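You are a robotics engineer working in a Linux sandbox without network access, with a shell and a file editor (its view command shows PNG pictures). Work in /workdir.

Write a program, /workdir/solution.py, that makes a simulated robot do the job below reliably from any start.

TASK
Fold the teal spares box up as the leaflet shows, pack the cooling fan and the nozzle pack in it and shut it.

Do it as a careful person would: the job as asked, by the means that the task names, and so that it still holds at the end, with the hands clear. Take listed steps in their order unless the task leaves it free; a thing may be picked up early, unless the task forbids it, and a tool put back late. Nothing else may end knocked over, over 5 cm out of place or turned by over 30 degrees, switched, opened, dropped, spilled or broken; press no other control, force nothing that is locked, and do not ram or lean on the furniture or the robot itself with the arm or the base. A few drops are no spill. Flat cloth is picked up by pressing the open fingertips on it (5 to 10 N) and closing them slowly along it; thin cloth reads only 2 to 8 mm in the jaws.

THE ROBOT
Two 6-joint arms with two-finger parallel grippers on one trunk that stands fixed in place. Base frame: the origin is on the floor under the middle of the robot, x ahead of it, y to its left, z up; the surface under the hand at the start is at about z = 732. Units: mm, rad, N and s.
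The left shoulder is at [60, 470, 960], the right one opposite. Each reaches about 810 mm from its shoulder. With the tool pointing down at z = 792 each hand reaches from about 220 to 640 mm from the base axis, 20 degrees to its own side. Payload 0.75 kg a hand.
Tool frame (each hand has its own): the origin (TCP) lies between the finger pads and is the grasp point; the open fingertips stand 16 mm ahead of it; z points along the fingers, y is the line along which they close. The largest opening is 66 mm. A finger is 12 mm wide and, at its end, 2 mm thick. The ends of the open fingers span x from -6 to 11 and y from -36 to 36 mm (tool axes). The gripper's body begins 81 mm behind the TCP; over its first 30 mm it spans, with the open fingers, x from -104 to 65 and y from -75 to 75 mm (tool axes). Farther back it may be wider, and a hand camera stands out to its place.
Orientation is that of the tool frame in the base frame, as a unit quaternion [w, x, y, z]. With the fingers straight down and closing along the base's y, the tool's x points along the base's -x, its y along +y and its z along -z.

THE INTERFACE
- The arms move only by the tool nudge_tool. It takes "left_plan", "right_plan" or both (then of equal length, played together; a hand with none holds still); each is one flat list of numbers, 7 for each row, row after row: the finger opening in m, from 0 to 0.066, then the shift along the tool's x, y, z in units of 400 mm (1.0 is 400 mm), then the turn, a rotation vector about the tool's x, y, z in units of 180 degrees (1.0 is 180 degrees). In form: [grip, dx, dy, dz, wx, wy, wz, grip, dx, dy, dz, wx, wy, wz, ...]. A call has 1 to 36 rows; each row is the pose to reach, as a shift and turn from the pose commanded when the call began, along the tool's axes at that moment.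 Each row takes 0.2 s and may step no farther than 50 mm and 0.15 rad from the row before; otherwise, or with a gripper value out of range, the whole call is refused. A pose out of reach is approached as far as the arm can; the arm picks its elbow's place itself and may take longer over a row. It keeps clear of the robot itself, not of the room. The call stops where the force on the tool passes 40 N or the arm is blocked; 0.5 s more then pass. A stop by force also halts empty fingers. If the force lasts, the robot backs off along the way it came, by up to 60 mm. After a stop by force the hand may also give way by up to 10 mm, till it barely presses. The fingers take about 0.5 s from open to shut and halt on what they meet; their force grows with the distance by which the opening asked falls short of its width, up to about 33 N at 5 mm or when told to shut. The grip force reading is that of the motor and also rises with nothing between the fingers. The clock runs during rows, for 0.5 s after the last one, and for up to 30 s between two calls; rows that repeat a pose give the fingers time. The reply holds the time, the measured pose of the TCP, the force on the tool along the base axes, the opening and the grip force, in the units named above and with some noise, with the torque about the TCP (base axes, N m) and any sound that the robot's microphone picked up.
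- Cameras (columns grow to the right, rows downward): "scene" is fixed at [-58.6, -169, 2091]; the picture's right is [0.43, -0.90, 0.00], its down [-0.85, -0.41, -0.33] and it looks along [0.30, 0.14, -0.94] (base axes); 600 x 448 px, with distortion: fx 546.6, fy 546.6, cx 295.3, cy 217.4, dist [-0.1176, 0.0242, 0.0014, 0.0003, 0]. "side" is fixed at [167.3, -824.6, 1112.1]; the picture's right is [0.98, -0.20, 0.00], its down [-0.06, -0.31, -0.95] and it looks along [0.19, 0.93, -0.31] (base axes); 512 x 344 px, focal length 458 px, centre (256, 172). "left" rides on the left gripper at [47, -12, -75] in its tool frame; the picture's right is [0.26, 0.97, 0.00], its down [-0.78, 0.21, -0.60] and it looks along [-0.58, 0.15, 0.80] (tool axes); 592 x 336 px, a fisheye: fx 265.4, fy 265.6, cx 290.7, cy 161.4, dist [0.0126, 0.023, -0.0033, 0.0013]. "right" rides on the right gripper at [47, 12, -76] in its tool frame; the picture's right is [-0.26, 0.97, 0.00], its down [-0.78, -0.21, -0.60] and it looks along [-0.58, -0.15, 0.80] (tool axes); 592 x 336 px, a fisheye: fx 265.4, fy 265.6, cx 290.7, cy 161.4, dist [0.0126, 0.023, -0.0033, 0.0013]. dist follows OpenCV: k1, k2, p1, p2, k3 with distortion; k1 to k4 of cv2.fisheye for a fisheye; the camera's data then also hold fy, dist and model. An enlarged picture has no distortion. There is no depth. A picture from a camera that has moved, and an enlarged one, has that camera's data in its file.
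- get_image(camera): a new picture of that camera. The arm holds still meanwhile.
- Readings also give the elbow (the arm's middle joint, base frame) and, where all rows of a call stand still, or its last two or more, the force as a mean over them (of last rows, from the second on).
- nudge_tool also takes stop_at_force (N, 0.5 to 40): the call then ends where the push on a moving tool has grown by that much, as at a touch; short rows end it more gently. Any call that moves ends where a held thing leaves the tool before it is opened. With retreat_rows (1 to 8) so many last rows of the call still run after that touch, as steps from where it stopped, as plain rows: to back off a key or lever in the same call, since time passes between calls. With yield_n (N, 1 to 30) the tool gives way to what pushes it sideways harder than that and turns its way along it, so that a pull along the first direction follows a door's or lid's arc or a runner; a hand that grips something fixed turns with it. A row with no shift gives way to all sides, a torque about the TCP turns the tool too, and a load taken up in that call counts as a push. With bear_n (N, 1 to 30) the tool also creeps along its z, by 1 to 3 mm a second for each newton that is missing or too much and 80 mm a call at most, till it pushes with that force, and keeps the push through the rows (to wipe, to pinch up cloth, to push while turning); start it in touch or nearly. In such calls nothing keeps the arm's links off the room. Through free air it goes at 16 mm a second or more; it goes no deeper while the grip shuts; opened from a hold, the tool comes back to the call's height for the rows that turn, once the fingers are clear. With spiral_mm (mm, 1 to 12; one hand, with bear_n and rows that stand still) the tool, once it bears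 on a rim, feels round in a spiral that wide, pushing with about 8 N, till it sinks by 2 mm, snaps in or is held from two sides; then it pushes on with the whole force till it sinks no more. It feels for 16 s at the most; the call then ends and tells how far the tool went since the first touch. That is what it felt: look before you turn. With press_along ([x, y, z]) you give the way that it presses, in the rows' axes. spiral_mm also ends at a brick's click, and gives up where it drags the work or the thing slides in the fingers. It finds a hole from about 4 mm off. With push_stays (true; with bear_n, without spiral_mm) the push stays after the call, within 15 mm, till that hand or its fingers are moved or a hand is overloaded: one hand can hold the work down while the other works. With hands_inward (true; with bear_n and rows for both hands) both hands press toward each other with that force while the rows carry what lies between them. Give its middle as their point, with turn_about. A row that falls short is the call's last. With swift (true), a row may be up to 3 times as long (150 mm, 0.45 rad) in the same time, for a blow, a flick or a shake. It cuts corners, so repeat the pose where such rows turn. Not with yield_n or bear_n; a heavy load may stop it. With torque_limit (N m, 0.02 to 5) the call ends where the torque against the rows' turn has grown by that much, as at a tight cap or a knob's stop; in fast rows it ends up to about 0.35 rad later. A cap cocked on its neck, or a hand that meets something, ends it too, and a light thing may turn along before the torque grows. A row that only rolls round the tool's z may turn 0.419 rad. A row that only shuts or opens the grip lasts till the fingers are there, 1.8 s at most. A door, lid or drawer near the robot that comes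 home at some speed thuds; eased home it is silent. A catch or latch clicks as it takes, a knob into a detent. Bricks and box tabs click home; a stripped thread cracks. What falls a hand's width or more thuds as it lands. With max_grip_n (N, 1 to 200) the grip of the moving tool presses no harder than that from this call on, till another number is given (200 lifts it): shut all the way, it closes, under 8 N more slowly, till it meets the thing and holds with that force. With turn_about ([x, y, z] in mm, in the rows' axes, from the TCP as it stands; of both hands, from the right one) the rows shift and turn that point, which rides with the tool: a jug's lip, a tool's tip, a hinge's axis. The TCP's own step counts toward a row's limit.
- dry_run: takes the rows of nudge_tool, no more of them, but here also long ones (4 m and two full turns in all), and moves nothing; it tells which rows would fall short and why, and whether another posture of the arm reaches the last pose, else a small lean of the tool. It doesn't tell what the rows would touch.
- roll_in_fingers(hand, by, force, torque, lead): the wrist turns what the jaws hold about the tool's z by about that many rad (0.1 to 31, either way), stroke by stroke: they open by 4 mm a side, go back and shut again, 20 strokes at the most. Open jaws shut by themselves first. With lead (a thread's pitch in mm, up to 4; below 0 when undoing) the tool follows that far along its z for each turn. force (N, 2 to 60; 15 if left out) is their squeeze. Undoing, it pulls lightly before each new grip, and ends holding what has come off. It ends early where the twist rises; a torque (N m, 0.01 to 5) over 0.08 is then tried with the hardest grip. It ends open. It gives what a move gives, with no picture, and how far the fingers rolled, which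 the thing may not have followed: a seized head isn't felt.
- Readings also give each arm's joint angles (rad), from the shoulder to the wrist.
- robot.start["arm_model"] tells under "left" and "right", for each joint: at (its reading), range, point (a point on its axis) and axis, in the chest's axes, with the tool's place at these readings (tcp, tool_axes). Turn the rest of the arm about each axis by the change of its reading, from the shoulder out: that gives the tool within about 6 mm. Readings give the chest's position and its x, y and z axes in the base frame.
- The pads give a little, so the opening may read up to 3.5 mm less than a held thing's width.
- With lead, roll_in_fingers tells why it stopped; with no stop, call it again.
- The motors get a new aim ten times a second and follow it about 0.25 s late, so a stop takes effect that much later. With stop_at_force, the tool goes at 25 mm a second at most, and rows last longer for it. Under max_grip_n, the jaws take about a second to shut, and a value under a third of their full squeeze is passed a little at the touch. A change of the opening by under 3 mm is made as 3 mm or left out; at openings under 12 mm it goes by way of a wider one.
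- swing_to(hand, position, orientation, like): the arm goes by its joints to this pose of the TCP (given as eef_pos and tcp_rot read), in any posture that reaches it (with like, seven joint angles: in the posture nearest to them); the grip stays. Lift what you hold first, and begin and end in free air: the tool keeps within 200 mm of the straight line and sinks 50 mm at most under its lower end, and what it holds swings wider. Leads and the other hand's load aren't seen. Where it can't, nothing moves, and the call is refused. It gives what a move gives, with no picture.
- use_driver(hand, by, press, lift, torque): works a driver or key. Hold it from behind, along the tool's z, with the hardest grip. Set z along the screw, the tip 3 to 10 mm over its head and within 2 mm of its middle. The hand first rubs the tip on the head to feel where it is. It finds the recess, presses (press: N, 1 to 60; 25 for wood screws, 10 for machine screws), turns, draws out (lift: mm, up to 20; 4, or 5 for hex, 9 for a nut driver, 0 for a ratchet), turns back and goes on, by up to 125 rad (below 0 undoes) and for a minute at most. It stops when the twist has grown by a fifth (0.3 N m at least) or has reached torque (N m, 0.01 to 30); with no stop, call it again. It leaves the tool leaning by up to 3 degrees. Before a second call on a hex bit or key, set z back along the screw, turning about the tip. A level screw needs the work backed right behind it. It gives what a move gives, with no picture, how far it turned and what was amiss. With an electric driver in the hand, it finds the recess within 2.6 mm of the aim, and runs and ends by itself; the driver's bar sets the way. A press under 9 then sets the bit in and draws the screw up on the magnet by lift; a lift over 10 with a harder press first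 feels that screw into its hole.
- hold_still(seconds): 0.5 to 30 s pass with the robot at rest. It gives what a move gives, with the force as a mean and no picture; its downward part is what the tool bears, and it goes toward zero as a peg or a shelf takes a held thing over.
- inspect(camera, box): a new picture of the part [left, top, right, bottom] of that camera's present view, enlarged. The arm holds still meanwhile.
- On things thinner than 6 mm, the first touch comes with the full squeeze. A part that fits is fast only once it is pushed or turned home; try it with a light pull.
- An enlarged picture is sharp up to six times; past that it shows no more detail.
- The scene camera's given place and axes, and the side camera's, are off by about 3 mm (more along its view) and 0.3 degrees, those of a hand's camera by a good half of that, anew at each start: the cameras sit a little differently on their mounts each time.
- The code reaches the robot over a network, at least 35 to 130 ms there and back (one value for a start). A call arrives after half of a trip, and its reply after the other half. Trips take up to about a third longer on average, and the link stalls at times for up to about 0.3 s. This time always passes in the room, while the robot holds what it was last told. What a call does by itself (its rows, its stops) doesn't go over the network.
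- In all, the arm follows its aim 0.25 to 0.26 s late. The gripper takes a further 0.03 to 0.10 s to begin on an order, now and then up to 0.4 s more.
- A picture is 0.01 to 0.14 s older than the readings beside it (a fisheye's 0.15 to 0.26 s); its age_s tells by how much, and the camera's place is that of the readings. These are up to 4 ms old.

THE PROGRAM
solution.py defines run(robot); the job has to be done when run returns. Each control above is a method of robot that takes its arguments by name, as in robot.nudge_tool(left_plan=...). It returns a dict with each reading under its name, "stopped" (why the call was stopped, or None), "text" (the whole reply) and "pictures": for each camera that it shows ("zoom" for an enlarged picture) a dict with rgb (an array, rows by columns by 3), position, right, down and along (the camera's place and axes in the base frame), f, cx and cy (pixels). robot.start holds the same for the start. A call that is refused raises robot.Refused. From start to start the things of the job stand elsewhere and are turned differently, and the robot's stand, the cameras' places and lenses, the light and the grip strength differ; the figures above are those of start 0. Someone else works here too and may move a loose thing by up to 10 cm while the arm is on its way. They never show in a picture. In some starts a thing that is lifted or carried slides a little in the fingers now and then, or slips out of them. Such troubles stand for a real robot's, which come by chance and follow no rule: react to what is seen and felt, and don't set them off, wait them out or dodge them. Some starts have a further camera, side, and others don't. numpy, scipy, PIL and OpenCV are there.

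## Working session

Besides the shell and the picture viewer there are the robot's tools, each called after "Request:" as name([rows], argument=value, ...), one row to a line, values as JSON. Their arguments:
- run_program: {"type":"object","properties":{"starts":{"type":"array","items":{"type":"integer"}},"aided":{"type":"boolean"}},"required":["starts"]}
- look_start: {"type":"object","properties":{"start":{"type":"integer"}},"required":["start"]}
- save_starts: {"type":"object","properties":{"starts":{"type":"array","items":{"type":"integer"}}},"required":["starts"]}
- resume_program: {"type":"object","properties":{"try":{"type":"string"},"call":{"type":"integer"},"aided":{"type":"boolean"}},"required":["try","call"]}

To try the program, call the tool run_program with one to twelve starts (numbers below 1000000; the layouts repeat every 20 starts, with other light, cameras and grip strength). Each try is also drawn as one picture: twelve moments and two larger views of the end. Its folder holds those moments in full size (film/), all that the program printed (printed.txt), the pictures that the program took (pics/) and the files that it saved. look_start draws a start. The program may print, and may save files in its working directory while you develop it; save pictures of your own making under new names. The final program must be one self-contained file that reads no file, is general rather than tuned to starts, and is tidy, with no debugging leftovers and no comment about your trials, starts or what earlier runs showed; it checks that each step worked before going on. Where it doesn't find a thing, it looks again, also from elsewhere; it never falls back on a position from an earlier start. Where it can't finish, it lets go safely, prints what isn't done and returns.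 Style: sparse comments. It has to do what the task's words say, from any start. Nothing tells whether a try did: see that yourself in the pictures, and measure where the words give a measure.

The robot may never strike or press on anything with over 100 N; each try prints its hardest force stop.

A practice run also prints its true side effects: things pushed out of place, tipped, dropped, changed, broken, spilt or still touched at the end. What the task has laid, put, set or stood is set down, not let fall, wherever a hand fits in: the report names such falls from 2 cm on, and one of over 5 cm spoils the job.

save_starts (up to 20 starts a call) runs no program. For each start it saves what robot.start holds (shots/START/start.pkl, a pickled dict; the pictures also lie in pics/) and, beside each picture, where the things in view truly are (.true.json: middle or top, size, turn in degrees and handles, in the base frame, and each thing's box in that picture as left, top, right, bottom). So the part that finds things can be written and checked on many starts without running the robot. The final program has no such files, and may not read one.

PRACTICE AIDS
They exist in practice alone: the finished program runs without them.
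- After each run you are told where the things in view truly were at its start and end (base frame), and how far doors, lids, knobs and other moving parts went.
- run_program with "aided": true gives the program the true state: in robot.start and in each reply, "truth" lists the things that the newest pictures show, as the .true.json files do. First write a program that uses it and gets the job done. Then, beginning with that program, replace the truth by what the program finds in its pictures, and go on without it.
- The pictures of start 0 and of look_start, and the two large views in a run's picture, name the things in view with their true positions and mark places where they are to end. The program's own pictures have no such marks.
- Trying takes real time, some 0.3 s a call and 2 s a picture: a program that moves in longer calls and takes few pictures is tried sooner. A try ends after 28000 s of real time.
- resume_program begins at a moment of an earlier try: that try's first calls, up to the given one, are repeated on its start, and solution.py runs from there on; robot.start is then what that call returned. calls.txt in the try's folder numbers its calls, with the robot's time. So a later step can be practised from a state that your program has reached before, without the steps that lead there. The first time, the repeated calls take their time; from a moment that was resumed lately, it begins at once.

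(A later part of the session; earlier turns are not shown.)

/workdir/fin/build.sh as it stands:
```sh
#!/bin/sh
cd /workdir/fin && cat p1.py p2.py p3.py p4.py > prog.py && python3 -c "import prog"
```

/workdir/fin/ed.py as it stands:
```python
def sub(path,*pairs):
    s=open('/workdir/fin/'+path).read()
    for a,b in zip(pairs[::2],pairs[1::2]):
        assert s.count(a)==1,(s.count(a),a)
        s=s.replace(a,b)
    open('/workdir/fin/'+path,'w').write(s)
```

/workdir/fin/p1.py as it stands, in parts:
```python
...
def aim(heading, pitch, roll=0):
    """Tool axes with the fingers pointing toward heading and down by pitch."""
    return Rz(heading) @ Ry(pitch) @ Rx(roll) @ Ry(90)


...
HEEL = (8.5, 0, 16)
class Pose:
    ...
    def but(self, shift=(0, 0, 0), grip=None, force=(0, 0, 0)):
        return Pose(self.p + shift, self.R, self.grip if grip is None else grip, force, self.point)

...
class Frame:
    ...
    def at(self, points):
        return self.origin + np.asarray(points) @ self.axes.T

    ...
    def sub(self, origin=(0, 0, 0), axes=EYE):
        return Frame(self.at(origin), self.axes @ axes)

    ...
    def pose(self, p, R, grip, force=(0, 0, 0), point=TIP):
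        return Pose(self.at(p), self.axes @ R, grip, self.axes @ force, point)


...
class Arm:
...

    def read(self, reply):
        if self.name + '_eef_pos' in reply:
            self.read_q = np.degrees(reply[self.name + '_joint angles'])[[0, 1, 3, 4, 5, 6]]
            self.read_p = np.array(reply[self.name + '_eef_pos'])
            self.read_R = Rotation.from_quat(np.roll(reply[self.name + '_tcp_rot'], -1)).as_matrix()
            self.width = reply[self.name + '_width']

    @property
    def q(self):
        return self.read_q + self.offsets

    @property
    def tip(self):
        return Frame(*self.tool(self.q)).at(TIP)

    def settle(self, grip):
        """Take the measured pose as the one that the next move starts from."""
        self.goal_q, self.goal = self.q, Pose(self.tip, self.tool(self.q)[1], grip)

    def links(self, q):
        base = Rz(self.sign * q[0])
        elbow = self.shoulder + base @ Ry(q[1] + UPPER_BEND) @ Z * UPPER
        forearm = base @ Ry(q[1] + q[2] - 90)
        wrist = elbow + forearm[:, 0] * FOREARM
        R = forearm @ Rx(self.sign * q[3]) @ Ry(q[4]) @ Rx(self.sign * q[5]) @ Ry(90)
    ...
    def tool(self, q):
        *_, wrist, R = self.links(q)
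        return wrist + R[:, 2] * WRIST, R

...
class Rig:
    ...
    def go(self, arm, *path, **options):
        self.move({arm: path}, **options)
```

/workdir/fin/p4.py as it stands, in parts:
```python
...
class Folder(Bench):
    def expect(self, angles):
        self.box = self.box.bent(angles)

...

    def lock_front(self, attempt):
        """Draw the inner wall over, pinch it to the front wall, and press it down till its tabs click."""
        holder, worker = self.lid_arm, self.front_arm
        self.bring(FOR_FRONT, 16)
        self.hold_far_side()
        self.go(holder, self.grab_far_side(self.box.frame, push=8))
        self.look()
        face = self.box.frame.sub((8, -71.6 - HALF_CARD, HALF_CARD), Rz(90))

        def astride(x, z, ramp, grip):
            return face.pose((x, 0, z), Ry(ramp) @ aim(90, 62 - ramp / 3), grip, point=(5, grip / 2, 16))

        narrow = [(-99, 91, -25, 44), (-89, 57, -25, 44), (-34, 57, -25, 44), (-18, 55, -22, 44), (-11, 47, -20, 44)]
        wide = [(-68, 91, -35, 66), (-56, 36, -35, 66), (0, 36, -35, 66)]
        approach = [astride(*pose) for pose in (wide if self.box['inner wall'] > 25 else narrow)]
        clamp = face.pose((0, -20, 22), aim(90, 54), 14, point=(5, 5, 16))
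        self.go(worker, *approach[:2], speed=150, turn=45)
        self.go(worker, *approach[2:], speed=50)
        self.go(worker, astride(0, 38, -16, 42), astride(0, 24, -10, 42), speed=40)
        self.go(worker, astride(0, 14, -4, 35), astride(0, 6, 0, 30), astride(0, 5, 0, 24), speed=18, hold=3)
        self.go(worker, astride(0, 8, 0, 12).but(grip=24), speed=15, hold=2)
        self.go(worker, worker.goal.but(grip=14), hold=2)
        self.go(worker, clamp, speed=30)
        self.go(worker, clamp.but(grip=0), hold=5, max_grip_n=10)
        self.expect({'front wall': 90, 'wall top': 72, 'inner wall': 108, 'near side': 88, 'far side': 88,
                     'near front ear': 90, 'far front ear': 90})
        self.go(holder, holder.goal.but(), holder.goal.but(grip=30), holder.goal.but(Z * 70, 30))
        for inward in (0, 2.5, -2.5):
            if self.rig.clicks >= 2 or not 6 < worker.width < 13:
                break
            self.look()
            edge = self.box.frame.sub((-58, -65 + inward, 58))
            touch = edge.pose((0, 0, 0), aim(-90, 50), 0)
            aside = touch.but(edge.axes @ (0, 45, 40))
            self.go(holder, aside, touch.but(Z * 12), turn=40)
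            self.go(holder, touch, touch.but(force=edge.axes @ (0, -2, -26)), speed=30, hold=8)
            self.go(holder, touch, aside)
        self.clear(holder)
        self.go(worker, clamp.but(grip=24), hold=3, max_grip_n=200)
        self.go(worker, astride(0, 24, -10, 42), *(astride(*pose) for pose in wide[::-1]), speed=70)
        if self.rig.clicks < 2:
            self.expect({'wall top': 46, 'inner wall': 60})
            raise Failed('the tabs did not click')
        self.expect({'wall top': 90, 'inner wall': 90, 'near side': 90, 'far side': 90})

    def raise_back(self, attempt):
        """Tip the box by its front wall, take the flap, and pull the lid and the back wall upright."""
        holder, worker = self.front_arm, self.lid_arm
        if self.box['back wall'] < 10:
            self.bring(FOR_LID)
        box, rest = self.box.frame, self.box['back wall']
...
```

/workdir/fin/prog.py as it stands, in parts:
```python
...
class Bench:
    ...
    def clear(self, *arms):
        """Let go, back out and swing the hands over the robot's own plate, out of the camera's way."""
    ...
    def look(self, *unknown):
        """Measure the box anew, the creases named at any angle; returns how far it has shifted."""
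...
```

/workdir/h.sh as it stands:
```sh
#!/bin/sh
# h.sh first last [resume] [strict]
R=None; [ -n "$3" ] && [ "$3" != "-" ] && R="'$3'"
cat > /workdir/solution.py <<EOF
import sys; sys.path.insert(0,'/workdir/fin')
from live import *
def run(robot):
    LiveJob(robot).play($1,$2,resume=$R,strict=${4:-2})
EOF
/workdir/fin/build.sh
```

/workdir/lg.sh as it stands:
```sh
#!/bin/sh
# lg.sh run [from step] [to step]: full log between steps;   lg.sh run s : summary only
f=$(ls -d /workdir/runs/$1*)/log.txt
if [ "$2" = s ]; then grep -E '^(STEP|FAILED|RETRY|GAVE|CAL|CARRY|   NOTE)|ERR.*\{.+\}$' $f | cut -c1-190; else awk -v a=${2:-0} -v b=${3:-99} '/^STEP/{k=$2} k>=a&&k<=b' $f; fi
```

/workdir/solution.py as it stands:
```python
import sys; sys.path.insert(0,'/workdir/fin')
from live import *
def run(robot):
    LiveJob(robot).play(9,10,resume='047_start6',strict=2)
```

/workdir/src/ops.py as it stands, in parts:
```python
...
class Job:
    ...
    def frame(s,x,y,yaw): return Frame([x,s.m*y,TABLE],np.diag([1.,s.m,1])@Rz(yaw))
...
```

```bash
cd /workdir; ./lg.sh 049 | cut -c1-170
```

```text
STEP 9 lock the inner wall call 222 real 0
   223 hold_far_side:963 [413.6  18.3 168.1]   B* e[2,1,-1] f[5,6,0] w40
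LOOK 224 lock_front:1004/hold_far_side:964 [413.4  18.7 167.4] sup 0.89 moved 0.2 cpu 0.4 {} ERR [-0.2  0.4 -0.7] {}
   225 hold_far_side:966 [413.6  18.3 168.1]   B* e[2,0,0] f[2,3,1] w40
   226 hold_far_side:967 [412.4  18.8 168. ]  fs=92 B* e[0,0,-1] f[2,4,1] w2
   227 lock_front:1005 [412.4  18.8 168. ]   B* e[0,0,-1] f[-5,-9,9] w2
LOOK 228 carry_out:1321/lock_front:1006 [412.2  18.9 167.3] sup 0.87 moved 1.5 cpu 0.3 {} ERR [-0.2  0.1 -0.7] {}
   229 lock_front:1016 [412.2  18.1 167.9]   F* e[2,-1,-3] f[4,-1,2] w43 B e[1,0,-2] f[-4,-7,9] w2
   230 lock_front:1017 [412.   17.9 167.9]  fw=90 wt=67 iw=8 nfe=98 F* e[0,-1,1] f[6,-4,5] w43 B e[1,0,-1] f[-3,-5,9] w2
   231 lock_front:1018 [412.   17.4 167.9]  wt=71 iw=53 ns=87 nfe=93 F* e[-2,2,5] f[2,-4,6] w41 B e[1,1,-1] f[-3,-5,10] w2
   232 lock_front:1019 [412.   16.6 168.1]  fw=89 wt=76 iw=87 nfe=90 ffe=91 F* e[-2,3,6] f[-5,4,-2] w24 B e[0,2,-2] f[-2,-4,10] w2
   233 lock_front:1020 [411.9  16.8 168. ]  iw=93 F* e[1,5,1] f[-6,7,-4] w24 B e[0,2,-1] f[-3,-5,10] w2
   NOTE 234 carry_out:1321/lock_front:1021 ['stopped in row 3 (left hand): the held thing left the tool; the commanded pose is now the measured one']
   235 lock_front:1021 [411.3  18.3 167.3]  wt=71 iw=103 F* e[1,3,1] f[-4,5,-2] w14 B e[1,2,-2] f[4,3,9] w2
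   236 lock_front:1022 [406.6  21.7 168.1] 1  F* e[0,2,-2] f[-7,6,-4] w14 B e[7,-2,-1] f[6,1,10] w2
   237 lock_front:1023 [406.6  21.6 168.3] 1 wt=69 iw=109 F* e[1,0,-2] f[-6,5,0] w10 B e[7,-2,-2] f[6,2,10] w2
   238 lock_front:1026 [407.4  21.9 168.8] 1  F e[1,0,-2] f[-3,2,1] w9 B* e[0,2,-5] f[1,1,-3] w30
LOOK 239 carry_out:1321/lock_front:1030 [407.2  21.7 168.2] sup 0.92 moved 7.4 cpu 0.3 {} ERR [-0.1 -0.2 -0.6] {'wt': 3, 'iw': -3}
   240 lock_front:1034 [406.9  22.2 168.8] 1  F e[1,0,-1] f[-2,1,0] w9 B* e[0,2,-4] f[4,7,2] w0
   241 lock_front:1035 [406.1  22.4 168.5] 1 wt=75 iw=105 F e[1,0,0] f[-3,2,0] w9 B* e[13,26,-52] f[-1,-1,5] w0
   242 lock_front:1036 [406.3  22.5 168.7] 1  F e[2,-1,-1] f[-2,2,0] w9 B* e[0,2,-5] f[-4,-6,-2] w0
LOOK 243 carry_out:1321/lock_front:1030 [406.6  22.1 168. ] sup 0.88 moved 2.0 cpu 0.3 {} ERR [ 0.3 -0.4 -0.7] {'wt': -3, 'iw': 3}
   244 lock_front:1034 [406.3  22.6 168.7] 1  F e[2,-1,0] f[-2,2,0] w9 B* e[0,2,-3] f[4,7,1] w0
   245 lock_front:1035 [405.8  22.4 168.6] 2  F e[2,-1,0] f[-1,1,0] w9 B* e[13,27,-52] f[0,1,6] w0
   246 lock_front:1036 [405.9  22.4 168.5] 2  F e[1,-1,1] f[-1,1,-2] w9 B* e[0,2,-6] f[-4,-6,-2] w0
LOOK 247 carry_out:1321/lock_front:1030 [406.3  21.3 168. ] sup 0.86 moved 1.0 cpu 0.3 {} ERR [ 0.4 -1.1 -0.6] {'wt': -3}
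   248 lock_front:1034 [405.9  22.3 168.5] 2  F e[1,-1,1] f[-1,1,-2] w9 B* e[-1,3,-6] f[3,8,0] w0
   NOTE 249 carry_out:1321/lock_front:1035 ['heard: click, click']
   249 lock_front:1035 [405.7  22.5 168.3] 2 wt=81 iw=100 ns=89 F e[2,-1,1] f[-2,2,-4] w9 B* e[13,25,-51] f[-3,-3,6] w0
   250 lock_front:1036 [407.8  23.2 169.4] 2  F e[1,-2,1] f[0,1,-1] w9 B* e[0,1,-6] f[-4,-7,-2] w0
   251 clear:718 [407.7  23.1 169.3] 1  F e[1,-2,1] f[-1,1,-2] w9 B* e[-2,3,-5] f[1,1,-2] w0
   253 lock_front:1038 [407.3  23.4 169.2]   F* e[1,-2,-4] f[3,-2,2] w24
   254 lock_front:1039 [406.7  22.  169.2]   F* e[2,1,-3] f[1,-1,-2] w66
   255 clear:718 [406.7  22.  169.2]   F* e[0,0,-4] f[-1,1,-3] w66
LOOK 257 carry_out:1327 [406.9  22.5 168.5] sup 0.94 moved 3.8 cpu 0.7 {'fw': 90} ERR [ 0.1  0.5 -0.8] {'wt': 10, 'iw': -9}
STEP 10 raise the back wall call 257 real 62
   258 drag:853 [406.8  22.  169.3]   F* e[1,-1,0] f[6,-4,0] w20 B* e[1,1,-4] f[2,2,2] w21
LOOK 259 bring:868/drag:854 [407.   22.4 168.4] sup 0.91 moved 0.3 cpu 0.3 {} ERR [ 0.2  0.4 -0.8] {'wt': 10, 'iw': -9}
   260 drag:856 [406.9  22.3 169.3]   F* e[2,-2,0] f[1,0,7] w20 B* e[1,4,-2] f[0,-2,11] w21
   261 drag:858 [415.6   2.3 179.6]   F* e[1,-2,-1] f[3,-5,5] w20 B* e[1,2,-2] f[7,1,11] w21
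   262 drag:860 [415.7   2.3 179.7]   F* e[-1,0,3] f[2,-1,-2] w20 B* e[0,0,1] f[0,0,-2] w21
   263 clear:718 [415.7   2.3 179.8]   F* e[0,-1,-1] f[0,-1,-2] w20 B e[-1,-1,3] f[1,0,-1] w21
   265 clear:718 [415.7   2.4 179.8]   B* e[0,1,0] f[0,0,-4] w21
LOOK 269 raise_back:1049/bring:870 [415.6   2.4 179.1] sup 0.93 moved 73.3 cpu 1.0 {} ERR [-0.1  0.  -0.7] {'wt': 10, 'iw': -9}
   270 drag:853 [415.7   2.4 179.8]   F* e[1,-1,-1] f[5,-4,0] w20 B* e[1,1,-3] f[5,1,1] w21
LOOK 271 bring:868/drag:854 [415.7   2.3 179.1] sup 0.89 moved 0.1 cpu 0.3 {} ERR [-0.1 -0.1 -0.7] {'wt': 10, 'iw': -9}
   272 drag:856 [415.7   2.4 179.8]   F* e[2,-2,-1] f[-2,3,7] w20 B* e[3,3,-2] f[0,-1,10] w21
   273 drag:858 [415.   -2.6 182.6]   F* e[3,-1,0] f[-5,3,2] w20 B* e[2,2,-2] f[8,0,10] w22
   274 drag:860 [415.   -2.6 182.6]   F* e[-1,0,3] f[1,-2,-2] w20 B* e[0,-1,1] f[0,-1,-3] w21
   275 clear:718 [415.1  -2.5 182.6]   F* e[0,-2,-2] f[1,0,-3] w20 B e[0,-1,2] f[-1,0,-2] w21
   277 clear:718 [415.1  -2.5 182.6]   B* e[0,2,1] f[0,0,-3] w21
LOOK 279 raise_back:1049/bring:870 [414.8  -2.3 181.9] sup 0.92 moved 15.9 cpu 0.4 {} ERR [-0.2  0.2 -0.7] {'wt': 10, 'iw': -9}
   280 raise_back:1063 [414.9  -2.6 182.5]   F* e[2,0,-1] f[3,-4,2] w39 B* e[1,0,-4] f[4,-2,0] w66
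LOOK 281 carry_out:1321/raise_back:1065 [414.6  -2.  181.9] sup 0.92 moved 0.4 cpu 0.2 {} ERR [-0.4  0.5 -0.6] {'wt': 10, 'iw': -9}
   282 raise_back:1067 [414.9  -2.6 182.5]   F* e[1,-3,-1] f[2,-4,2] w39 B* e[0,1,-2] f[-1,1,2] w66
   283 raise_back:1068 [415.4  -2.1 182.7]   F* e[0,2,-1] f[2,-4,2] w8 B e[1,1,-3] f[1,0,1] w66
   284 raise_back:1071 [415.4  13.9 182.6] 22  F* e[1,-1,-2] f[-2,4,-4] w8 B e[1,1,-3] f[-1,0,2] w66
   285 raise_back:1072 [415.1  12.6 182.1] 21  F e[1,-1,-1] f[-2,4,-4] w8 B* e[1,0,-3] f[-2,1,1] w66
   286 raise_back:1073 [415.1  12.8 182.2] 21 flap=7 F e[1,-2,-1] f[0,3,-4] w8 B* e[0,0,1] f[-2,0,0] w2
   287 raise_back:1079 [414.6   1.7 182.8] 2 fw=90 lid=12 flap=-1 F* e[2,-2,-1] f[-2,0,14] w8 B* e[0,1,0] f[2,2,-3] w2
   288 raise_back:1082 [415.4   2.4 183.7] 1 bw=91 lid=7 flap=-10 F e[2,-3,-1] f[-3,1,11] w8 B* e[3,-2,1] f[9,8,-2] w2
   290 raise_back:1084 [414.2   1.6 183. ]  lid=1 flap=2 F e[2,-3,-1] f[-2,1,12] w8 B* e[-1,1,-2] f[-2,-2,2] w2
   291 raise_back:1085 [414.2   1.7 183.1]  bw=42 F e[2,-3,-1] f[-2,1,12] w8 B* e[1,1,0] f[0,-2,-3] w56
   292 clear:718 [414.5  -0.9 183.4]  wt=79 F* e[1,0,-2] f[-1,0,-3] w24 B e[0,2,1] f[-1,0,-2] w56
LOOK 295 carry_out:1327 [414.1  -1.  182.5] sup 0.92 moved 2.8 cpu 1.7 {'bw': 42} ERR [-0.4 -0.2 -0.9] {'wt': 11, 'iw': -10}
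STEP 11 end call 295
```

```bash
cd /workdir/fin; python3 - <<'E'
from ed import sub
s=open('p4.py').read()
a=s.index("        for inward in (0, 2.5, -2.5):")
b=s.index("        self.clear(holder)\n        self.go(worker, clamp.but(grip=24)")
s=s[:a]+'''        if 6 < worker.width < 13:
            self.press_tabs_home(holder)
'''+s[b:]
s=s.replace('''    def lock_front(self, attempt):
''','''    def press_tabs_home(self, arm):
        """Press on the inner half of the wall's top, which is found by feel, till both tabs click."""
        v = -67
        for _ in range(5):
            self.look()
            touch = self.box.frame.pose((-58, v, 57), aim(-90, 50), 0, point=HEEL)
            aside = touch.but(self.box.frame.axes @ (0, 45, 40))
            self.go(arm, aside, touch.but(Z * 20), touch.but(Z * 10), turn=40, hold=2)
            arm.trim()
            self.go(arm, touch, touch.but(force=-Z * 7), speed=25, hold=2)
            on_top = arm.miss[2] > -6
            if on_top:
                self.go(arm, touch.but(force=-Z * 16), touch.but(force=-Z * 26), hold=10)
                on_top = arm.miss[2] > -12
            self.go(arm, touch.but(Z * 5), aside)
            if self.rig.clicks >= 2:
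                return
            v += 1.7 if on_top else -2.5

    def lock_front(self, attempt):
''')
open('p4.py','w').write(s)
sub('p1.py','''    def settle(self, grip):
''','''    @property
    def miss(self):
        return Frame(*self.tool(self.q)).at(self.goal.point) - self.goal.p

    def trim(self):
        """Allow from now on for what the last move, through free air, fell short by."""
        self.lift = self.lift + self.goal_q - self.q

    def settle(self, grip):
''')
E
cd ..; ./h.sh 9 9 047_start6 2
```

```text
(no output)
```

Request:
resume_program(try="047_start6", call=222, aided=true)

```text
start 6: the program ran to its end; ended at 582 s after 62 calls; force stops 0; side effects: none; picture: runs/050_start6/film.png
truly, at the start (base frame, mm): teal spares box middle [407.0, 112.0, 733.0], turned 146.0 degrees; cooling fan middle [409.0, 360.0, 742.0], turned 99.0 degrees; teal spares box inside top [406.0, 110.0, 735.0], turned 146.0 degrees; nozzle pack middle [479.0, -149.0, 741.0], turned -84.0 degrees; teal spares box left lid wing middle [383.0, -107.0, 733.0], turned to 0.0 degrees (shut 90.0, open 0.0); teal spares box lid middle [300.0, -47.0, 733.0], turned to -0.0 degrees (shut 90.0, open 0.0); teal spares box back wall middle [352.0, 30.0, 733.0], turned to -0.0 degrees (shut 90.0, open 0.0); teal spares box left back ear middle [446.0, -32.0, 733.0], turned to 0.0 degrees (shut 90.0, open 0.0); teal spares box lid flap middle [251.0, -121.0, 733.0], turned to 0.0 degrees (shut 90.0, open 0.0); teal spares box right lid wing middle [214.0, 7.0, 733.0], turned to 0.0 degrees (shut 90.0, open 0.0); teal spares box right back ear middle [258.0, 94.0, 733.0], turned to 0.0 degrees (shut 90.0, open 0.0); teal spares box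 left side middle [501.0, 48.0, 733.0], turned to -0.0 degrees (shut 90.0, open 0.0); teal spares box right front ear middle [367.0, 256.0, 733.0], turned to -0.0 degrees (shut 90.0, open 0.0); teal spares box inner wall middle [495.0, 242.0, 733.0], turned to -0.0 degrees (shut 90.0, open 0.0); teal spares box wall top middle [478.0, 218.0, 733.0], turned to -0.0 degrees (shut 90.0, open 0.0); teal spares box front wall middle [461.0, 193.0, 733.0], turned to -0.0 degrees (shut 90.0, open 0.0)
truly, at the end (base frame, mm): teal spares box middle [411.0, 26.0, 734.0], turned 168.0 degrees; cooling fan middle [409.0, 360.0, 742.0], turned 99.0 degrees; teal spares box inside top [410.0, 24.0, 735.0], turned 168.0 degrees; nozzle pack middle [558.0, -302.0, 741.0], turned -179.0 degrees; teal spares box right lid wing middle [271.0, -144.0, 734.0], turned to 0.3 degrees (shut 90.0, open 0.0); teal spares box lid flap middle [353.0, -248.0, 734.0], turned to 0.1 degrees (shut 90.0, open 0.0); teal spares box right side middle [325.0, 43.0, 760.0], turned to 88.9 degrees (shut 90.0, open 0.0); teal spares box right front ear middle [368.0, 104.0, 761.0], turned to 89.6 degrees (shut 90.0, open 0.0); teal spares box lid middle [371.0, -162.0, 734.0], turned to -0.0 degrees (shut 90.0, open 0.0); teal spares box right back ear middle [341.0, -27.0, 761.0], turned to 94.4 degrees (shut 90.0, open 0.0); teal spares box wall top middle [425.0, 93.0, 787.0], turned to 81.8 degrees (shut 90.0, open 0.0); teal spares box back wall middle [390.0, -71.0, 734.0], turned to 0.0 degrees (shut 90.0, open 0.0); teal spares box front wall middle [425.0, 96.0, 760.0], turned to 89.5 degrees (shut 90.0, open 0.0); teal spares box inner wall middle [424.0, 89.0, 761.0], turned to 97.4 degrees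 (shut 90.0, open 0.0); stepper driver middle [390.0, -455.0, 752.0], turned -90.0 degrees
truly, parts that move: teal spares box left lid wing turns from 90 (shut) to 0 (open) degrees: 0 at the start, 0 to 1 on the way, 1 at the end; teal spares box lid turns from 90 (shut) to 0 (open) degrees: -0 at the start, -0.1 to 0.8 on the way, -0 at the end; teal spares box back wall turns from 90 (shut) to 0 (open) degrees: -0 at the start, -0 to 1.8 on the way, 0 at the end; teal spares box left back ear turns from 90 (shut) to 0 (open) degrees: 0 at the start, 0 to 96.1 on the way, 95.7 at the end; teal spares box lid flap turns from 90 (shut) to 0 (open) degrees: 0 at the start, 0 to 0.1 on the way, 0.1 at the end; teal spares box right lid wing turns from 90 (shut) to 0 (open) degrees: 0 at the start, 0 to 0.3 on the way, 0.3 at the end; teal spares box right back ear turns from 90 (shut) to 0 (open) degrees: 0 at the start, 0 to 95 on the way, 94.4 at the end; teal spares box left side turns from 90 (shut) to 0 (open) degrees: -0 at the start, -0 to 92 on the way, 91.2 at the end
Could not lock the inner wall: the tabs did not click.
done up to 9 real 93
```

```bash
cd /workdir; ./lg.sh 050 | cut -c1-170 | tail -n +10
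```

```text
   231 lock_front:1045 [412.   16.9 167.9]  wt=72 iw=53 ns=87 nfe=93 F* e[-3,1,5] f[4,-3,5] w41 B e[0,2,-2] f[-1,-3,8] w2
   232 lock_front:1046 [412.4  15.2 168.3]  wt=93 iw=68 ns=90 nfe=90 ffe=90 F* e[-2,4,8] f[-4,5,-1] w24 B e[0,3,-2] f[0,-3,10] w2
   233 lock_front:1047 [410.4  18.7 167.5]   F* e[0,7,5] f[-7,9,-3] w24 B e[3,1,-1] f[1,-3,9] w2
   234 lock_front:1048 [410.4  18.4 167.6]  wt=78 iw=90 F* e[-1,4,4] f[3,1,13] w17 B e[2,2,-2] f[0,-5,10] w2
   235 lock_front:1049 [399.3  21.8 170.3] 5 wt=73 iw=100 bw=2 F* e[-3,3,2] f[-10,8,-7] w15 B e[12,-4,-1] f[4,-6,11] w2
   236 lock_front:1050 [399.   21.6 170.4] 5  F* e[-1,3,1] f[-10,9,-8] w14 B e[13,-3,-2] f[5,-5,12] w2
   237 lock_front:1053 [397.7  24.3 170.6] 2 wt=71 iw=103 fs=88 F e[0,1,2] f[-2,2,-4] w13 B* e[0,1,-2] f[1,1,-3] w30
   238 clear:726 [397.4  24.4 170.6] 2  F e[0,1,2] f[-2,1,-3] w13 B* e[0,1,1] f[1,1,-3] w30
   240 lock_front:1057 [397.4  29.1 170.3]  fw=88 iw=88 bw=0 ns=88 F* e[0,0,0] f[4,-5,4] w24
   241 lock_front:1058 [398.9   1.9 167.6]  fw=51 wt=52 iw=60 ns=84 fs=82 F* e[0,0,-2] f[1,0,-3] w66
FAILED the tabs did not click
   242 clear:726 [398.9   1.9 167.6]   F* e[1,0,0] f[1,0,-3] w66
LOOK 246 carry_out:1346 [398.4   2.6 167. ] sup 0.93 moved 21.6 cpu 1.9 {'fw': 53} ERR [-0.5  0.7 -0.7] {'wt': -6}
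RETRY 9 1
   247 drag:861 [398.9   1.9 167.6]   F* e[1,0,-1] f[6,-4,1] w20 B* e[1,2,-4] f[3,3,3] w21
LOOK 248 bring:876/drag:862 [398.7   2.5 166.9] sup 0.90 moved 0.4 cpu 0.3 {} ERR [-0.2  0.6 -0.7] {'wt': -6}
   249 drag:864 [399.3   2.3 167.6]  fw=49 F* e[3,-2,0] f[-1,2,12] w20 B* e[1,3,-2] f[1,-2,12] w21
   250 drag:866 [414.2  20.8 169. ]  fw=47 F* e[0,-5,0] f[-4,5,2] w20 B* e[0,3,-1] f[4,6,11] w21
   251 drag:868 [414.3  21.  169. ]   F* e[1,-1,1] f[1,0,-2] w20 B* e[0,1,0] f[1,1,-3] w21
   252 clear:726 [414.3  21.1 169. ]   F* e[-1,-2,-1] f[0,-1,-3] w20 B e[0,0,2] f[-1,-1,-3] w21
   254 clear:726 [414.2  21.2 169. ]   B* e[-1,1,1] f[-1,0,-3] w37
LOOK 256 lock_front:1030/bring:878 [413.5  21.6 168.5] sup 0.93 moved 30.4 cpu 0.4 {} ERR [-0.8  0.6 -0.5] {'wt': -5, 'ns': -8}
   257 hold_far_side:971 [414.2  21.  169. ]   B* e[1,2,-1] f[6,6,0] w40
LOOK 258 lock_front:1031/hold_far_side:972 [413.5  21.6 168.5] sup 0.92 moved 0.1 cpu 0.3 {} ERR [-0.8  0.6 -0.5] {'wt': -5, 'ns': -8, 'ffe': 3}
   259 hold_far_side:974 [414.2  21.  169. ]   B* e[1,1,0] f[3,4,1] w40
   260 hold_far_side:975 [413.2  22.1 168.9]  fs=92 B* e[1,1,0] f[3,6,1] w2
   261 lock_front:1032 [413.2  22.  168.9]   B* e[0,0,0] f[-4,-7,11] w2
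LOOK 262 carry_out:1340/lock_front:1033 [412.3  22.6 168.4] sup 0.89 moved 1.8 cpu 0.3 {} ERR [-0.9  0.6 -0.5] {'wt': -5, 'ns': -7}
   263 lock_front:1043 [412.9  21.4 169. ]   F* e[0,0,-1] f[3,-1,2] w66 B e[0,1,1] f[-3,-6,10] w2
   264 lock_front:1044 [412.7  21.1 169. ]  fw=80 wt=47 iw=56 nfe=98 F* e[-1,-4,-1] f[4,-6,3] w66 B e[0,1,0] f[-2,-4,12] w2
   265 lock_front:1045 [412.1  19.9 169.6]  fw=84 wt=58 iw=75 ns=89 nfe=89 F* e[0,1,1] f[4,-3,3] w42 B e[0,2,0] f[-2,-5,12] w2
   266 lock_front:1046 [412.   19.6 169.6]  fw=89 wt=72 iw=93 F* e[0,2,3] f[-4,5,-3] w24 B e[1,2,-1] f[-3,-5,12] w2
   267 lock_front:1047 [411.9  19.7 169.6]  iw=98 F* e[2,3,-1] f[-4,5,-4] w24 B e[1,2,0] f[-2,-4,10] w2
   NOTE 268 carry_out:1340/lock_front:1048 ['stopped in row 3 (left hand): the held thing left the tool; the commanded pose is now the measured one']
   269 lock_front:1048 [411.8  21.4 168.9]  wt=70 iw=107 F* e[1,2,1] f[-3,2,-2] w15 B e[1,2,0] f[3,1,10] w2
   270 lock_front:1049 [410.9  22.  168.9]   F* e[0,2,-2] f[-4,5,-4] w15 B e[2,1,0] f[4,2,10] w2
   271 lock_front:1050 [411.   22.9 168.7]  iw=110 F* e[1,1,-1] f[-5,7,1] w9 B e[3,0,0] f[3,1,11] w2
   272 lock_front:1053 [411.3  24.2 168.7]   F e[1,0,-2] f[-3,3,0] w9 B* e[0,2,-6] f[1,0,-3] w30
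LOOK 273 lock_front:1055/press_tabs_home:1012 [411.3  24.6 167.9] sup 0.91 moved 4.5 cpu 0.3 {} ERR [ 0.1  0.3 -0.8] {}
   274 press_tabs_home:1015 [411.3  25.  168.7]   F e[1,-1,-1] f[-3,2,-1] w9 B* e[1,2,-4] f[5,8,1] w0
   275 press_tabs_home:1017 [411.1  25.1 168.6]   F e[1,-2,-2] f[-4,4,0] w9 B* e[3,-1,-1] f[0,-3,10] w0
   NOTE 276 lock_front:1055/press_tabs_home:1020 ['heard: click, click']
   276 press_tabs_home:1020 [409.3  24.5 168.1]  fw=90 wt=82 iw=98 F e[2,0,-1] f[-4,6,-1] w9 B* e[5,4,-2] f[-1,-8,22] w0
   277 press_tabs_home:1022 [409.8  24.8 168. ]   F e[2,-1,-1] f[-1,2,0] w9 B* e[0,-1,-2] f[-5,-6,-3] w0
   278 clear:726 [410.1  24.9 168. ]   F e[1,-1,0] f[-1,2,0] w9 B* e[-1,0,-1] f[2,0,-3] w0
   280 lock_front:1057 [410.5  25.5 168.2]   F* e[2,-2,-4] f[3,-3,1] w24
   281 lock_front:1058 [410.5  25.5 168.2]   F* e[3,0,-4] f[1,0,-4] w66
   282 clear:726 [410.6  25.5 168.3]   F* e[2,0,-4] f[0,0,-3] w66
LOOK 284 carry_out:1346 [410.6  25.8 167.4] sup 0.94 moved 4.0 cpu 0.7 {'fw': 90} ERR [ 0.   0.4 -0.7] {'wt': 8, 'iw': -7}
STEP 10 end call 284
```

```bash
cd /workdir/fin; python3 - <<'E'
from ed import sub
sub('p4.py','''        self.go(worker, worker.goal.but(grip=14), hold=2)
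        self.go(worker, clamp, speed=30)
''','''        self.go(worker, worker.goal.but(grip=3), hold=5)
        self.go(worker, worker.goal.but(grip=17), hold=3)
        self.go(worker, clamp, speed=30)
''','clamp = face.pose((0, -20, 22), aim(90, 54), 14,','clamp = face.pose((0, -20, 22), aim(90, 54), 17,',
'''        self.expect({'wall top': 90, 'inner wall': 90, 'near side': 90, 'far side': 90})
''','''        self.expect({'wall top': 90, 'inner wall': 90, 'near side': 90, 'far side': 90})
        self.look()
        top = self.box.frame.pose((0, -65, 57), aim(90, 90), 50)
        self.go(worker, top.but(Z * 30), turn=45)
        self.go(worker, top, top.but(force=-Z * 26), speed=40, hold=12)
        self.go(worker, top, top.but(Z * 30))
''')
E
cd ..; ./h.sh 9 16 047_start6 2
```

```text
(no output)
```

Request:
resume_program(try="047_start6", call=222, aided=true)

```text
start 6: the program ran to its end; ended at 893 s after 183 calls; force stops 0; side effects: none; picture: runs/051_start6/film.png
truly, at the start (base frame, mm): teal spares box middle [407.0, 112.0, 733.0], turned 146.0 degrees; cooling fan middle [409.0, 360.0, 742.0], turned 99.0 degrees; teal spares box inside top [406.0, 110.0, 735.0], turned 146.0 degrees; nozzle pack middle [479.0, -149.0, 741.0], turned -84.0 degrees; teal spares box left lid wing middle [383.0, -107.0, 733.0], turned to 0.0 degrees (shut 90.0, open 0.0); teal spares box lid middle [300.0, -47.0, 733.0], turned to -0.0 degrees (shut 90.0, open 0.0); teal spares box back wall middle [352.0, 30.0, 733.0], turned to -0.0 degrees (shut 90.0, open 0.0); teal spares box left back ear middle [446.0, -32.0, 733.0], turned to 0.0 degrees (shut 90.0, open 0.0); teal spares box lid flap middle [251.0, -121.0, 733.0],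 turned to 0.0 degrees (shut 90.0, open 0.0); teal spares box right lid wing middle [214.0, 7.0, 733.0], turned to 0.0 degrees (shut 90.0, open 0.0); teal spares box right back ear middle [258.0, 94.0, 733.0], turned to 0.0 degrees (shut 90.0, open 0.0); teal spares box left side middle [501.0, 48.0, 733.0], turned to -0.0 degrees (shut 90.0, open 0.0); teal spares box right front ear middle [367.0, 256.0, 733.0], turned to -0.0 degrees (shut 90.0, open 0.0); teal spares box inner wall middle [495.0, 242.0, 733.0], turned to -0.0 degrees (shut 90.0, open 0.0); teal spares box wall top middle [478.0, 218.0, 733.0], turned to -0.0 degrees (shut 90.0, open 0.0); teal spares box front wall middle [461.0, 193.0, 733.0], turned to -0.0 degrees (shut 90.0, open 0.0)
truly, at the end (base frame, mm): teal spares box middle [415.0, 25.0, 733.0], turned -178.0 degrees; cooling fan middle [438.0, 43.0, 745.0], turned 87.0 degrees; teal spares box inside top [415.0, 24.0, 735.0], turned -178.0 degrees; nozzle pack middle [378.0, 6.0, 744.0], turned 171.0 degrees; teal spares box right front ear middle [354.0, 91.0, 760.0], turned to 89.6 degrees (shut 90.0, open 0.0); teal spares box right side middle [328.0, 22.0, 760.0], turned to 89.2 degrees (shut 90.0, open 0.0); teal spares box right lid wing middle [333.0, 18.0, 768.0], turned to 90.7 degrees (shut 90.0, open 0.0); teal spares box right back ear middle [360.0, -45.0, 760.0], turned to 89.5 degrees (shut 90.0, open 0.0); teal spares box wall top middle [412.0, 94.0, 787.0], turned to 84.9 degrees (shut 90.0, open 0.0); teal spares box front wall middle [412.0, 97.0, 760.0], turned to 89.5 degrees (shut 90.0, open 0.0); teal spares box lid flap middle [412.0, 85.0, 767.0], turned to 88.3 degrees (shut 90.0, open 0.0); teal spares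 box inner wall middle [412.0, 90.0, 761.0], turned to 94.2 degrees (shut 90.0, open 0.0); teal spares box back wall middle [417.0, -47.0, 760.0], turned to 87.5 degrees (shut 90.0, open 0.0); teal spares box lid middle [415.0, 18.0, 788.0], turned to 91.3 degrees (shut 90.0, open 0.0); stepper driver middle [390.0, -455.0, 752.0], turned -90.0 degrees
truly, parts that move: teal spares box left lid wing turns from 90 (shut) to 0 (open) degrees: 0 at the start, 0 to 156.4 on the way, 91.3 at the end; teal spares box lid turns from 90 (shut) to 0 (open) degrees: -0 at the start, -0.8 to 91.3 on the way, 91.3 at the end; teal spares box back wall turns from 90 (shut) to 0 (open) degrees: -0 at the start, -1.2 to 90.6 on the way, 87.5 at the end; teal spares box left back ear turns from 90 (shut) to 0 (open) degrees: 0 at the start, 0 to 96.1 on the way, 89.5 at the end; teal spares box lid flap turns from 90 (shut) to 0 (open) degrees: 0 at the start, -10.6 to 117.7 on the way, 88.3 at the end; teal spares box right lid wing turns from 90 (shut) to 0 (open) degrees: 0 at the start, 0 to 155 on the way, 90.7 at the end; teal spares box right back ear turns from 90 (shut) to 0 (open) degrees: 0 at the start, 0 to 95 on the way, 89.5 at the end; teal spares box left side turns from 90 (shut) to 0 (open) degrees: -0 at the start, -0 to 92 on the way, 89.2 at the end
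done up to 16 real 327
```

```bash
cd /workdir; ./lg.sh 051 s; ./lg.sh 051 9 9 | cut -c1-170 | sed -n 11,26p
```

```text
STEP 9 lock the inner wall call 222 real 0
   NOTE 247 lock_front:1056/press_tabs_home:1020 ['heard: click, click']
LOOK 253 carry_out:1346/lock_front:1064 [413.7  20.1 168.2] sup 0.94 moved 11.0 cpu 0.3 {} ERR [-0.1  0.5 -0.7] {'wt': 10, 'iw': -9}
LOOK 259 carry_out:1352 [413.4  20.5 168.3] sup 0.94 moved 0.5 cpu 0.7 {'fw': 90} ERR [-0.1  0.3 -0.7] {'wt': 4, 'iw': -3}
STEP 10 raise the back wall call 259 real 63
LOOK 261 bring:876/drag:862 [413.5  20.3 168.2] sup 0.91 moved 0.3 cpu 0.2 {} ERR [ 0.1  0.2 -0.7] {'wt': 4, 'iw': -3}
LOOK 269 raise_back:1074/bring:878 [417.1   1.7 178.4] sup 0.94 moved 66.2 cpu 0.5 {} ERR [-0.1  0.1 -0.7] {'wt': 4, 'iw': -3}
LOOK 271 bring:876/drag:862 [417.2   1.6 178.4] sup 0.90 moved 0.2 cpu 0.2 {} ERR [ 0.   0.1 -0.7] {'wt': 4, 'iw': -3}
LOOK 279 raise_back:1074/bring:878 [415.9  -2.7 181.6] sup 0.94 moved 17.6 cpu 0.4 {} ERR [-0.1  0.1 -0.8] {'wt': 4, 'iw': -3}
LOOK 281 carry_out:1346/raise_back:1090 [415.8  -2.3 181.7] sup 0.93 moved 0.4 cpu 0.2 {} ERR [-0.3  0.4 -0.7] {'wt': 4, 'iw': -3}
LOOK 295 carry_out:1352 [414.    2.3 181.8] sup 0.93 moved 5.3 cpu 1.8 {'bw': 43} ERR [-0.3 -0.1 -0.9] {'wt': 5, 'iw': -4}
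STEP 11 fold the near wing call 295 real 119
LOOK 297 hold_floor:1115/press:844 [414.    2.3 181.8] sup 0.93 moved 0.2 cpu 0.3 {} ERR [-0.3 -0.1 -0.9] {'wt': 5, 'iw': -4}
LOOK 299 hold_floor:1115/press:847 [413.8   3.2 181.8] sup 0.93 moved 1.0 cpu 0.3 {} ERR [-0.2  0.1 -0.8] {'wt': 5, 'iw': -4, 'fbe': 3}
LOOK 316 carry_out:1352 [413.8   5.5 182.2] sup 0.94 moved 3.7 cpu 0.7 {'nw': 91} ERR [-0.1 -0.3 -0.9] {'wt': 5, 'iw': -4, 'nfe': -3}
STEP 12 fold the far wing call 316 real 160
LOOK 318 hold_floor:1115/press:844 [413.9   5.6 182.2] sup 0.94 moved 0.1 cpu 0.3 {} ERR [ 0.  -0.2 -0.9] {'wt': 5, 'iw': -4, 'nfe': -3}
LOOK 320 hold_floor:1115/press:847 [413.6   6.6 182.2] sup 0.94 moved 1.1 cpu 0.3 {} ERR [ 0.1  0.2 -0.7] {'wt': 5, 'iw': -4, 'nfe': -3}
LOOK 337 carry_out:1352 [412.    5.9 181.1] sup 0.93 moved 6.8 cpu 0.9 {'fw': 93} ERR [-0.1 -0.4 -0.8] {'wt': 5, 'iw': -4, 'nfe': -3}
STEP 13 fold the flap call 337 real 202
LOOK 339 hold_floor:1115/press:844 [412.1   6.1 181.1] sup 0.93 moved 0.2 cpu 0.3 {} ERR [ 0.  -0.2 -0.8] {'wt': 5, 'iw': -4, 'nfe': -3}
LOOK 341 hold_floor:1115/press:847 [411.8   7.2 181.1] sup 0.93 moved 1.2 cpu 0.3 {} ERR [ 0.   0.2 -0.8] {'wt': 5, 'iw': -4, 'nfe': -3}
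LOOK 352 carry_out:1352 [412.1   7.8 181.2] sup 0.93 moved 0.9 cpu 1.8 {'bw': 33, 'flap': 58} ERR [ 0.1 -0.4 -0.8] {'wt': 5, 'iw': -4, 'nfe': -3}
STEP 14 pack the cooling fan call 352 real 233
CARRY cooling fan [412. 361. 732.] 0 ([409.0, 360.0, 742.0], 99.0) to [433.6  33.2 735. ]
LOOK 366 carry_out:1352 [412.2  17.8 181. ] sup 0.94 moved 10.2 cpu 0.4 {} ERR [ 0.1 -0.5 -0.7] {'wt': 5, 'iw': -4, 'nfe': -3}
STEP 15 pack the nozzle pack call 366 real 252
CARRY nozzle pack [ 559. -308.  732.] 9 ([558.0, -302.0, 741.0], -179.0) to [374.5   2.1 735. ]
LOOK 380 carry_out:1352 [412.1  17.7 181. ] sup 0.94 moved 0.1 cpu 0.4 {} ERR [ 0.1 -0.5 -0.7] {'wt': 5, 'iw': -4, 'nfe': -3}
STEP 16 shut the lid call 380 real 273
LOOK 382 shut:1175/press:844 [412.2  18.  181.1] sup 0.94 moved 0.4 cpu 0.4 {} ERR [ 0.1 -0.3 -0.7] {'wt': 5, 'iw': -4}
LOOK 384 shut:1175/press:847 [412.5  18.6 181.4] sup 0.92 moved 2.1 cpu 0.4 {} ERR [ 0.5 -0.5 -0.4] {'wt': 5, 'iw': -4, 'nfe': -3}
LOOK 390 carry_out:1346/shut:1205 [412.9  24.  181.6] sup 0.88 moved 5.8 cpu 0.4 {} ERR [-0.1 -0.2 -0.5] {'wt': 5, 'iw': -4, 'nfe': -3}
LOOK 397 shut:1215/press:844 [415.2  24.9 181.8] sup 0.81 moved 2.7 cpu 0.4 {} ERR [ 0.4 -0.6 -0.7] {'wt': 5, 'iw': -4, 'lid': 4, 'flap': -3, 'nfe': -3}
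LOOK 399 shut:1215/press:847 [415.4  23.7 181.5] sup 0.84 moved 1.6 cpu 0.3 {} ERR [ 0.3 -0.8 -0.6] {'wt': 5, 'iw': -4, 'nfe': -3}
LOOK 405 carry_out:1352 [414.8  24.7 181.7] sup 0.88 moved 1.5 cpu 2.5 {'bw': 89, 'lid': 91} ERR [ 0.2 -0.7 -0.6] {'wt': 5, 'iw': -4, 'nfe': -3, 'fw': 3}
STEP 17 end call 405
   232 lock_front:1046 [412.1  16.8 168.1]  fw=89 wt=74 iw=88 nfe=90 ffe=90 F* e[-2,3,6] f[-3,3,-2] w25 B e[0,2,-2] f[-2,-5,10] w2
   233 lock_front:1047 [411.8  16.9 168. ]  iw=92 F* e[1,4,1] f[-4,6,-4] w25 B e[0,2,-1] f[-2,-6,10] w2
   234 lock_front:1048 [412.2  17.3 167.5]  wt=71 iw=109 F* e[1,1,2] f[-2,3,-1] w8 B e[0,2,-1] f[-2,-5,10] w2
   235 lock_front:1049 [412.1  17.2 167.5]   F* e[0,-1,0] f[4,-2,2] w17 B e[0,3,-2] f[-2,-5,10] w2
   236 lock_front:1050 [411.4  17.3 167.8]  wt=69 iw=103 F* e[0,3,1] f[-5,5,-4] w18 B e[2,2,-2] f[0,-3,9] w2
   237 lock_front:1051 [411.2  17.4 167.5]  iw=108 F* e[1,3,1] f[-1,3,7] w10 B e[2,2,-2] f[-1,-4,9] w2
   238 lock_front:1054 [411.2  17.4 167.5]   F e[1,4,1] f[-1,3,8] w10 B* e[0,1,-1] f[1,1,-2] w30
LOOK 239 lock_front:1056/press_tabs_home:1012 [411.2  17.8 166.9] sup 0.92 moved 3.6 cpu 0.3 {} ERR [-0.1  0.4 -0.7] {}
   240 press_tabs_home:1015 [411.3  17.6 167.5]   F e[1,3,1] f[-1,3,7] w10 B* e[0,2,1] f[4,8,2] w0
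   241 press_tabs_home:1017 [411.2  17.6 167.5]   F e[1,3,1] f[-3,3,6] w10 B* e[4,-1,0] f[-3,-4,7] w0
   242 press_tabs_home:1020 [410.7  17.4 167.3]  fw=90 fs=89 F e[1,4,1] f[-3,5,5] w9 B* e[5,3,-1] f[-5,-15,22] w0
   243 press_tabs_home:1022 [410.9  17.6 167.6]   F e[2,2,0] f[2,1,6] w9 B* e[0,-1,-1] f[-4,-7,-2] w0
LOOK 244 lock_front:1056/press_tabs_home:1012 [410.8  17.9 166.8] sup 0.89 moved 0.9 cpu 0.2 {} ERR [-0.1  0.3 -0.9] {}
   245 press_tabs_home:1015 [411.1  17.8 167.6]   F e[2,2,0] f[1,1,8] w9 B* e[-1,-1,0] f[5,8,1] w0
   246 press_tabs_home:1017 [411.   17.9 167.5]  wt=72 F e[1,2,1] f[-1,1,4] w9 B* e[3,0,-2] f[-4,-7,11] w0
   NOTE 247 lock_front:1056/press_tabs_home:1020 ['heard: click, click']
```

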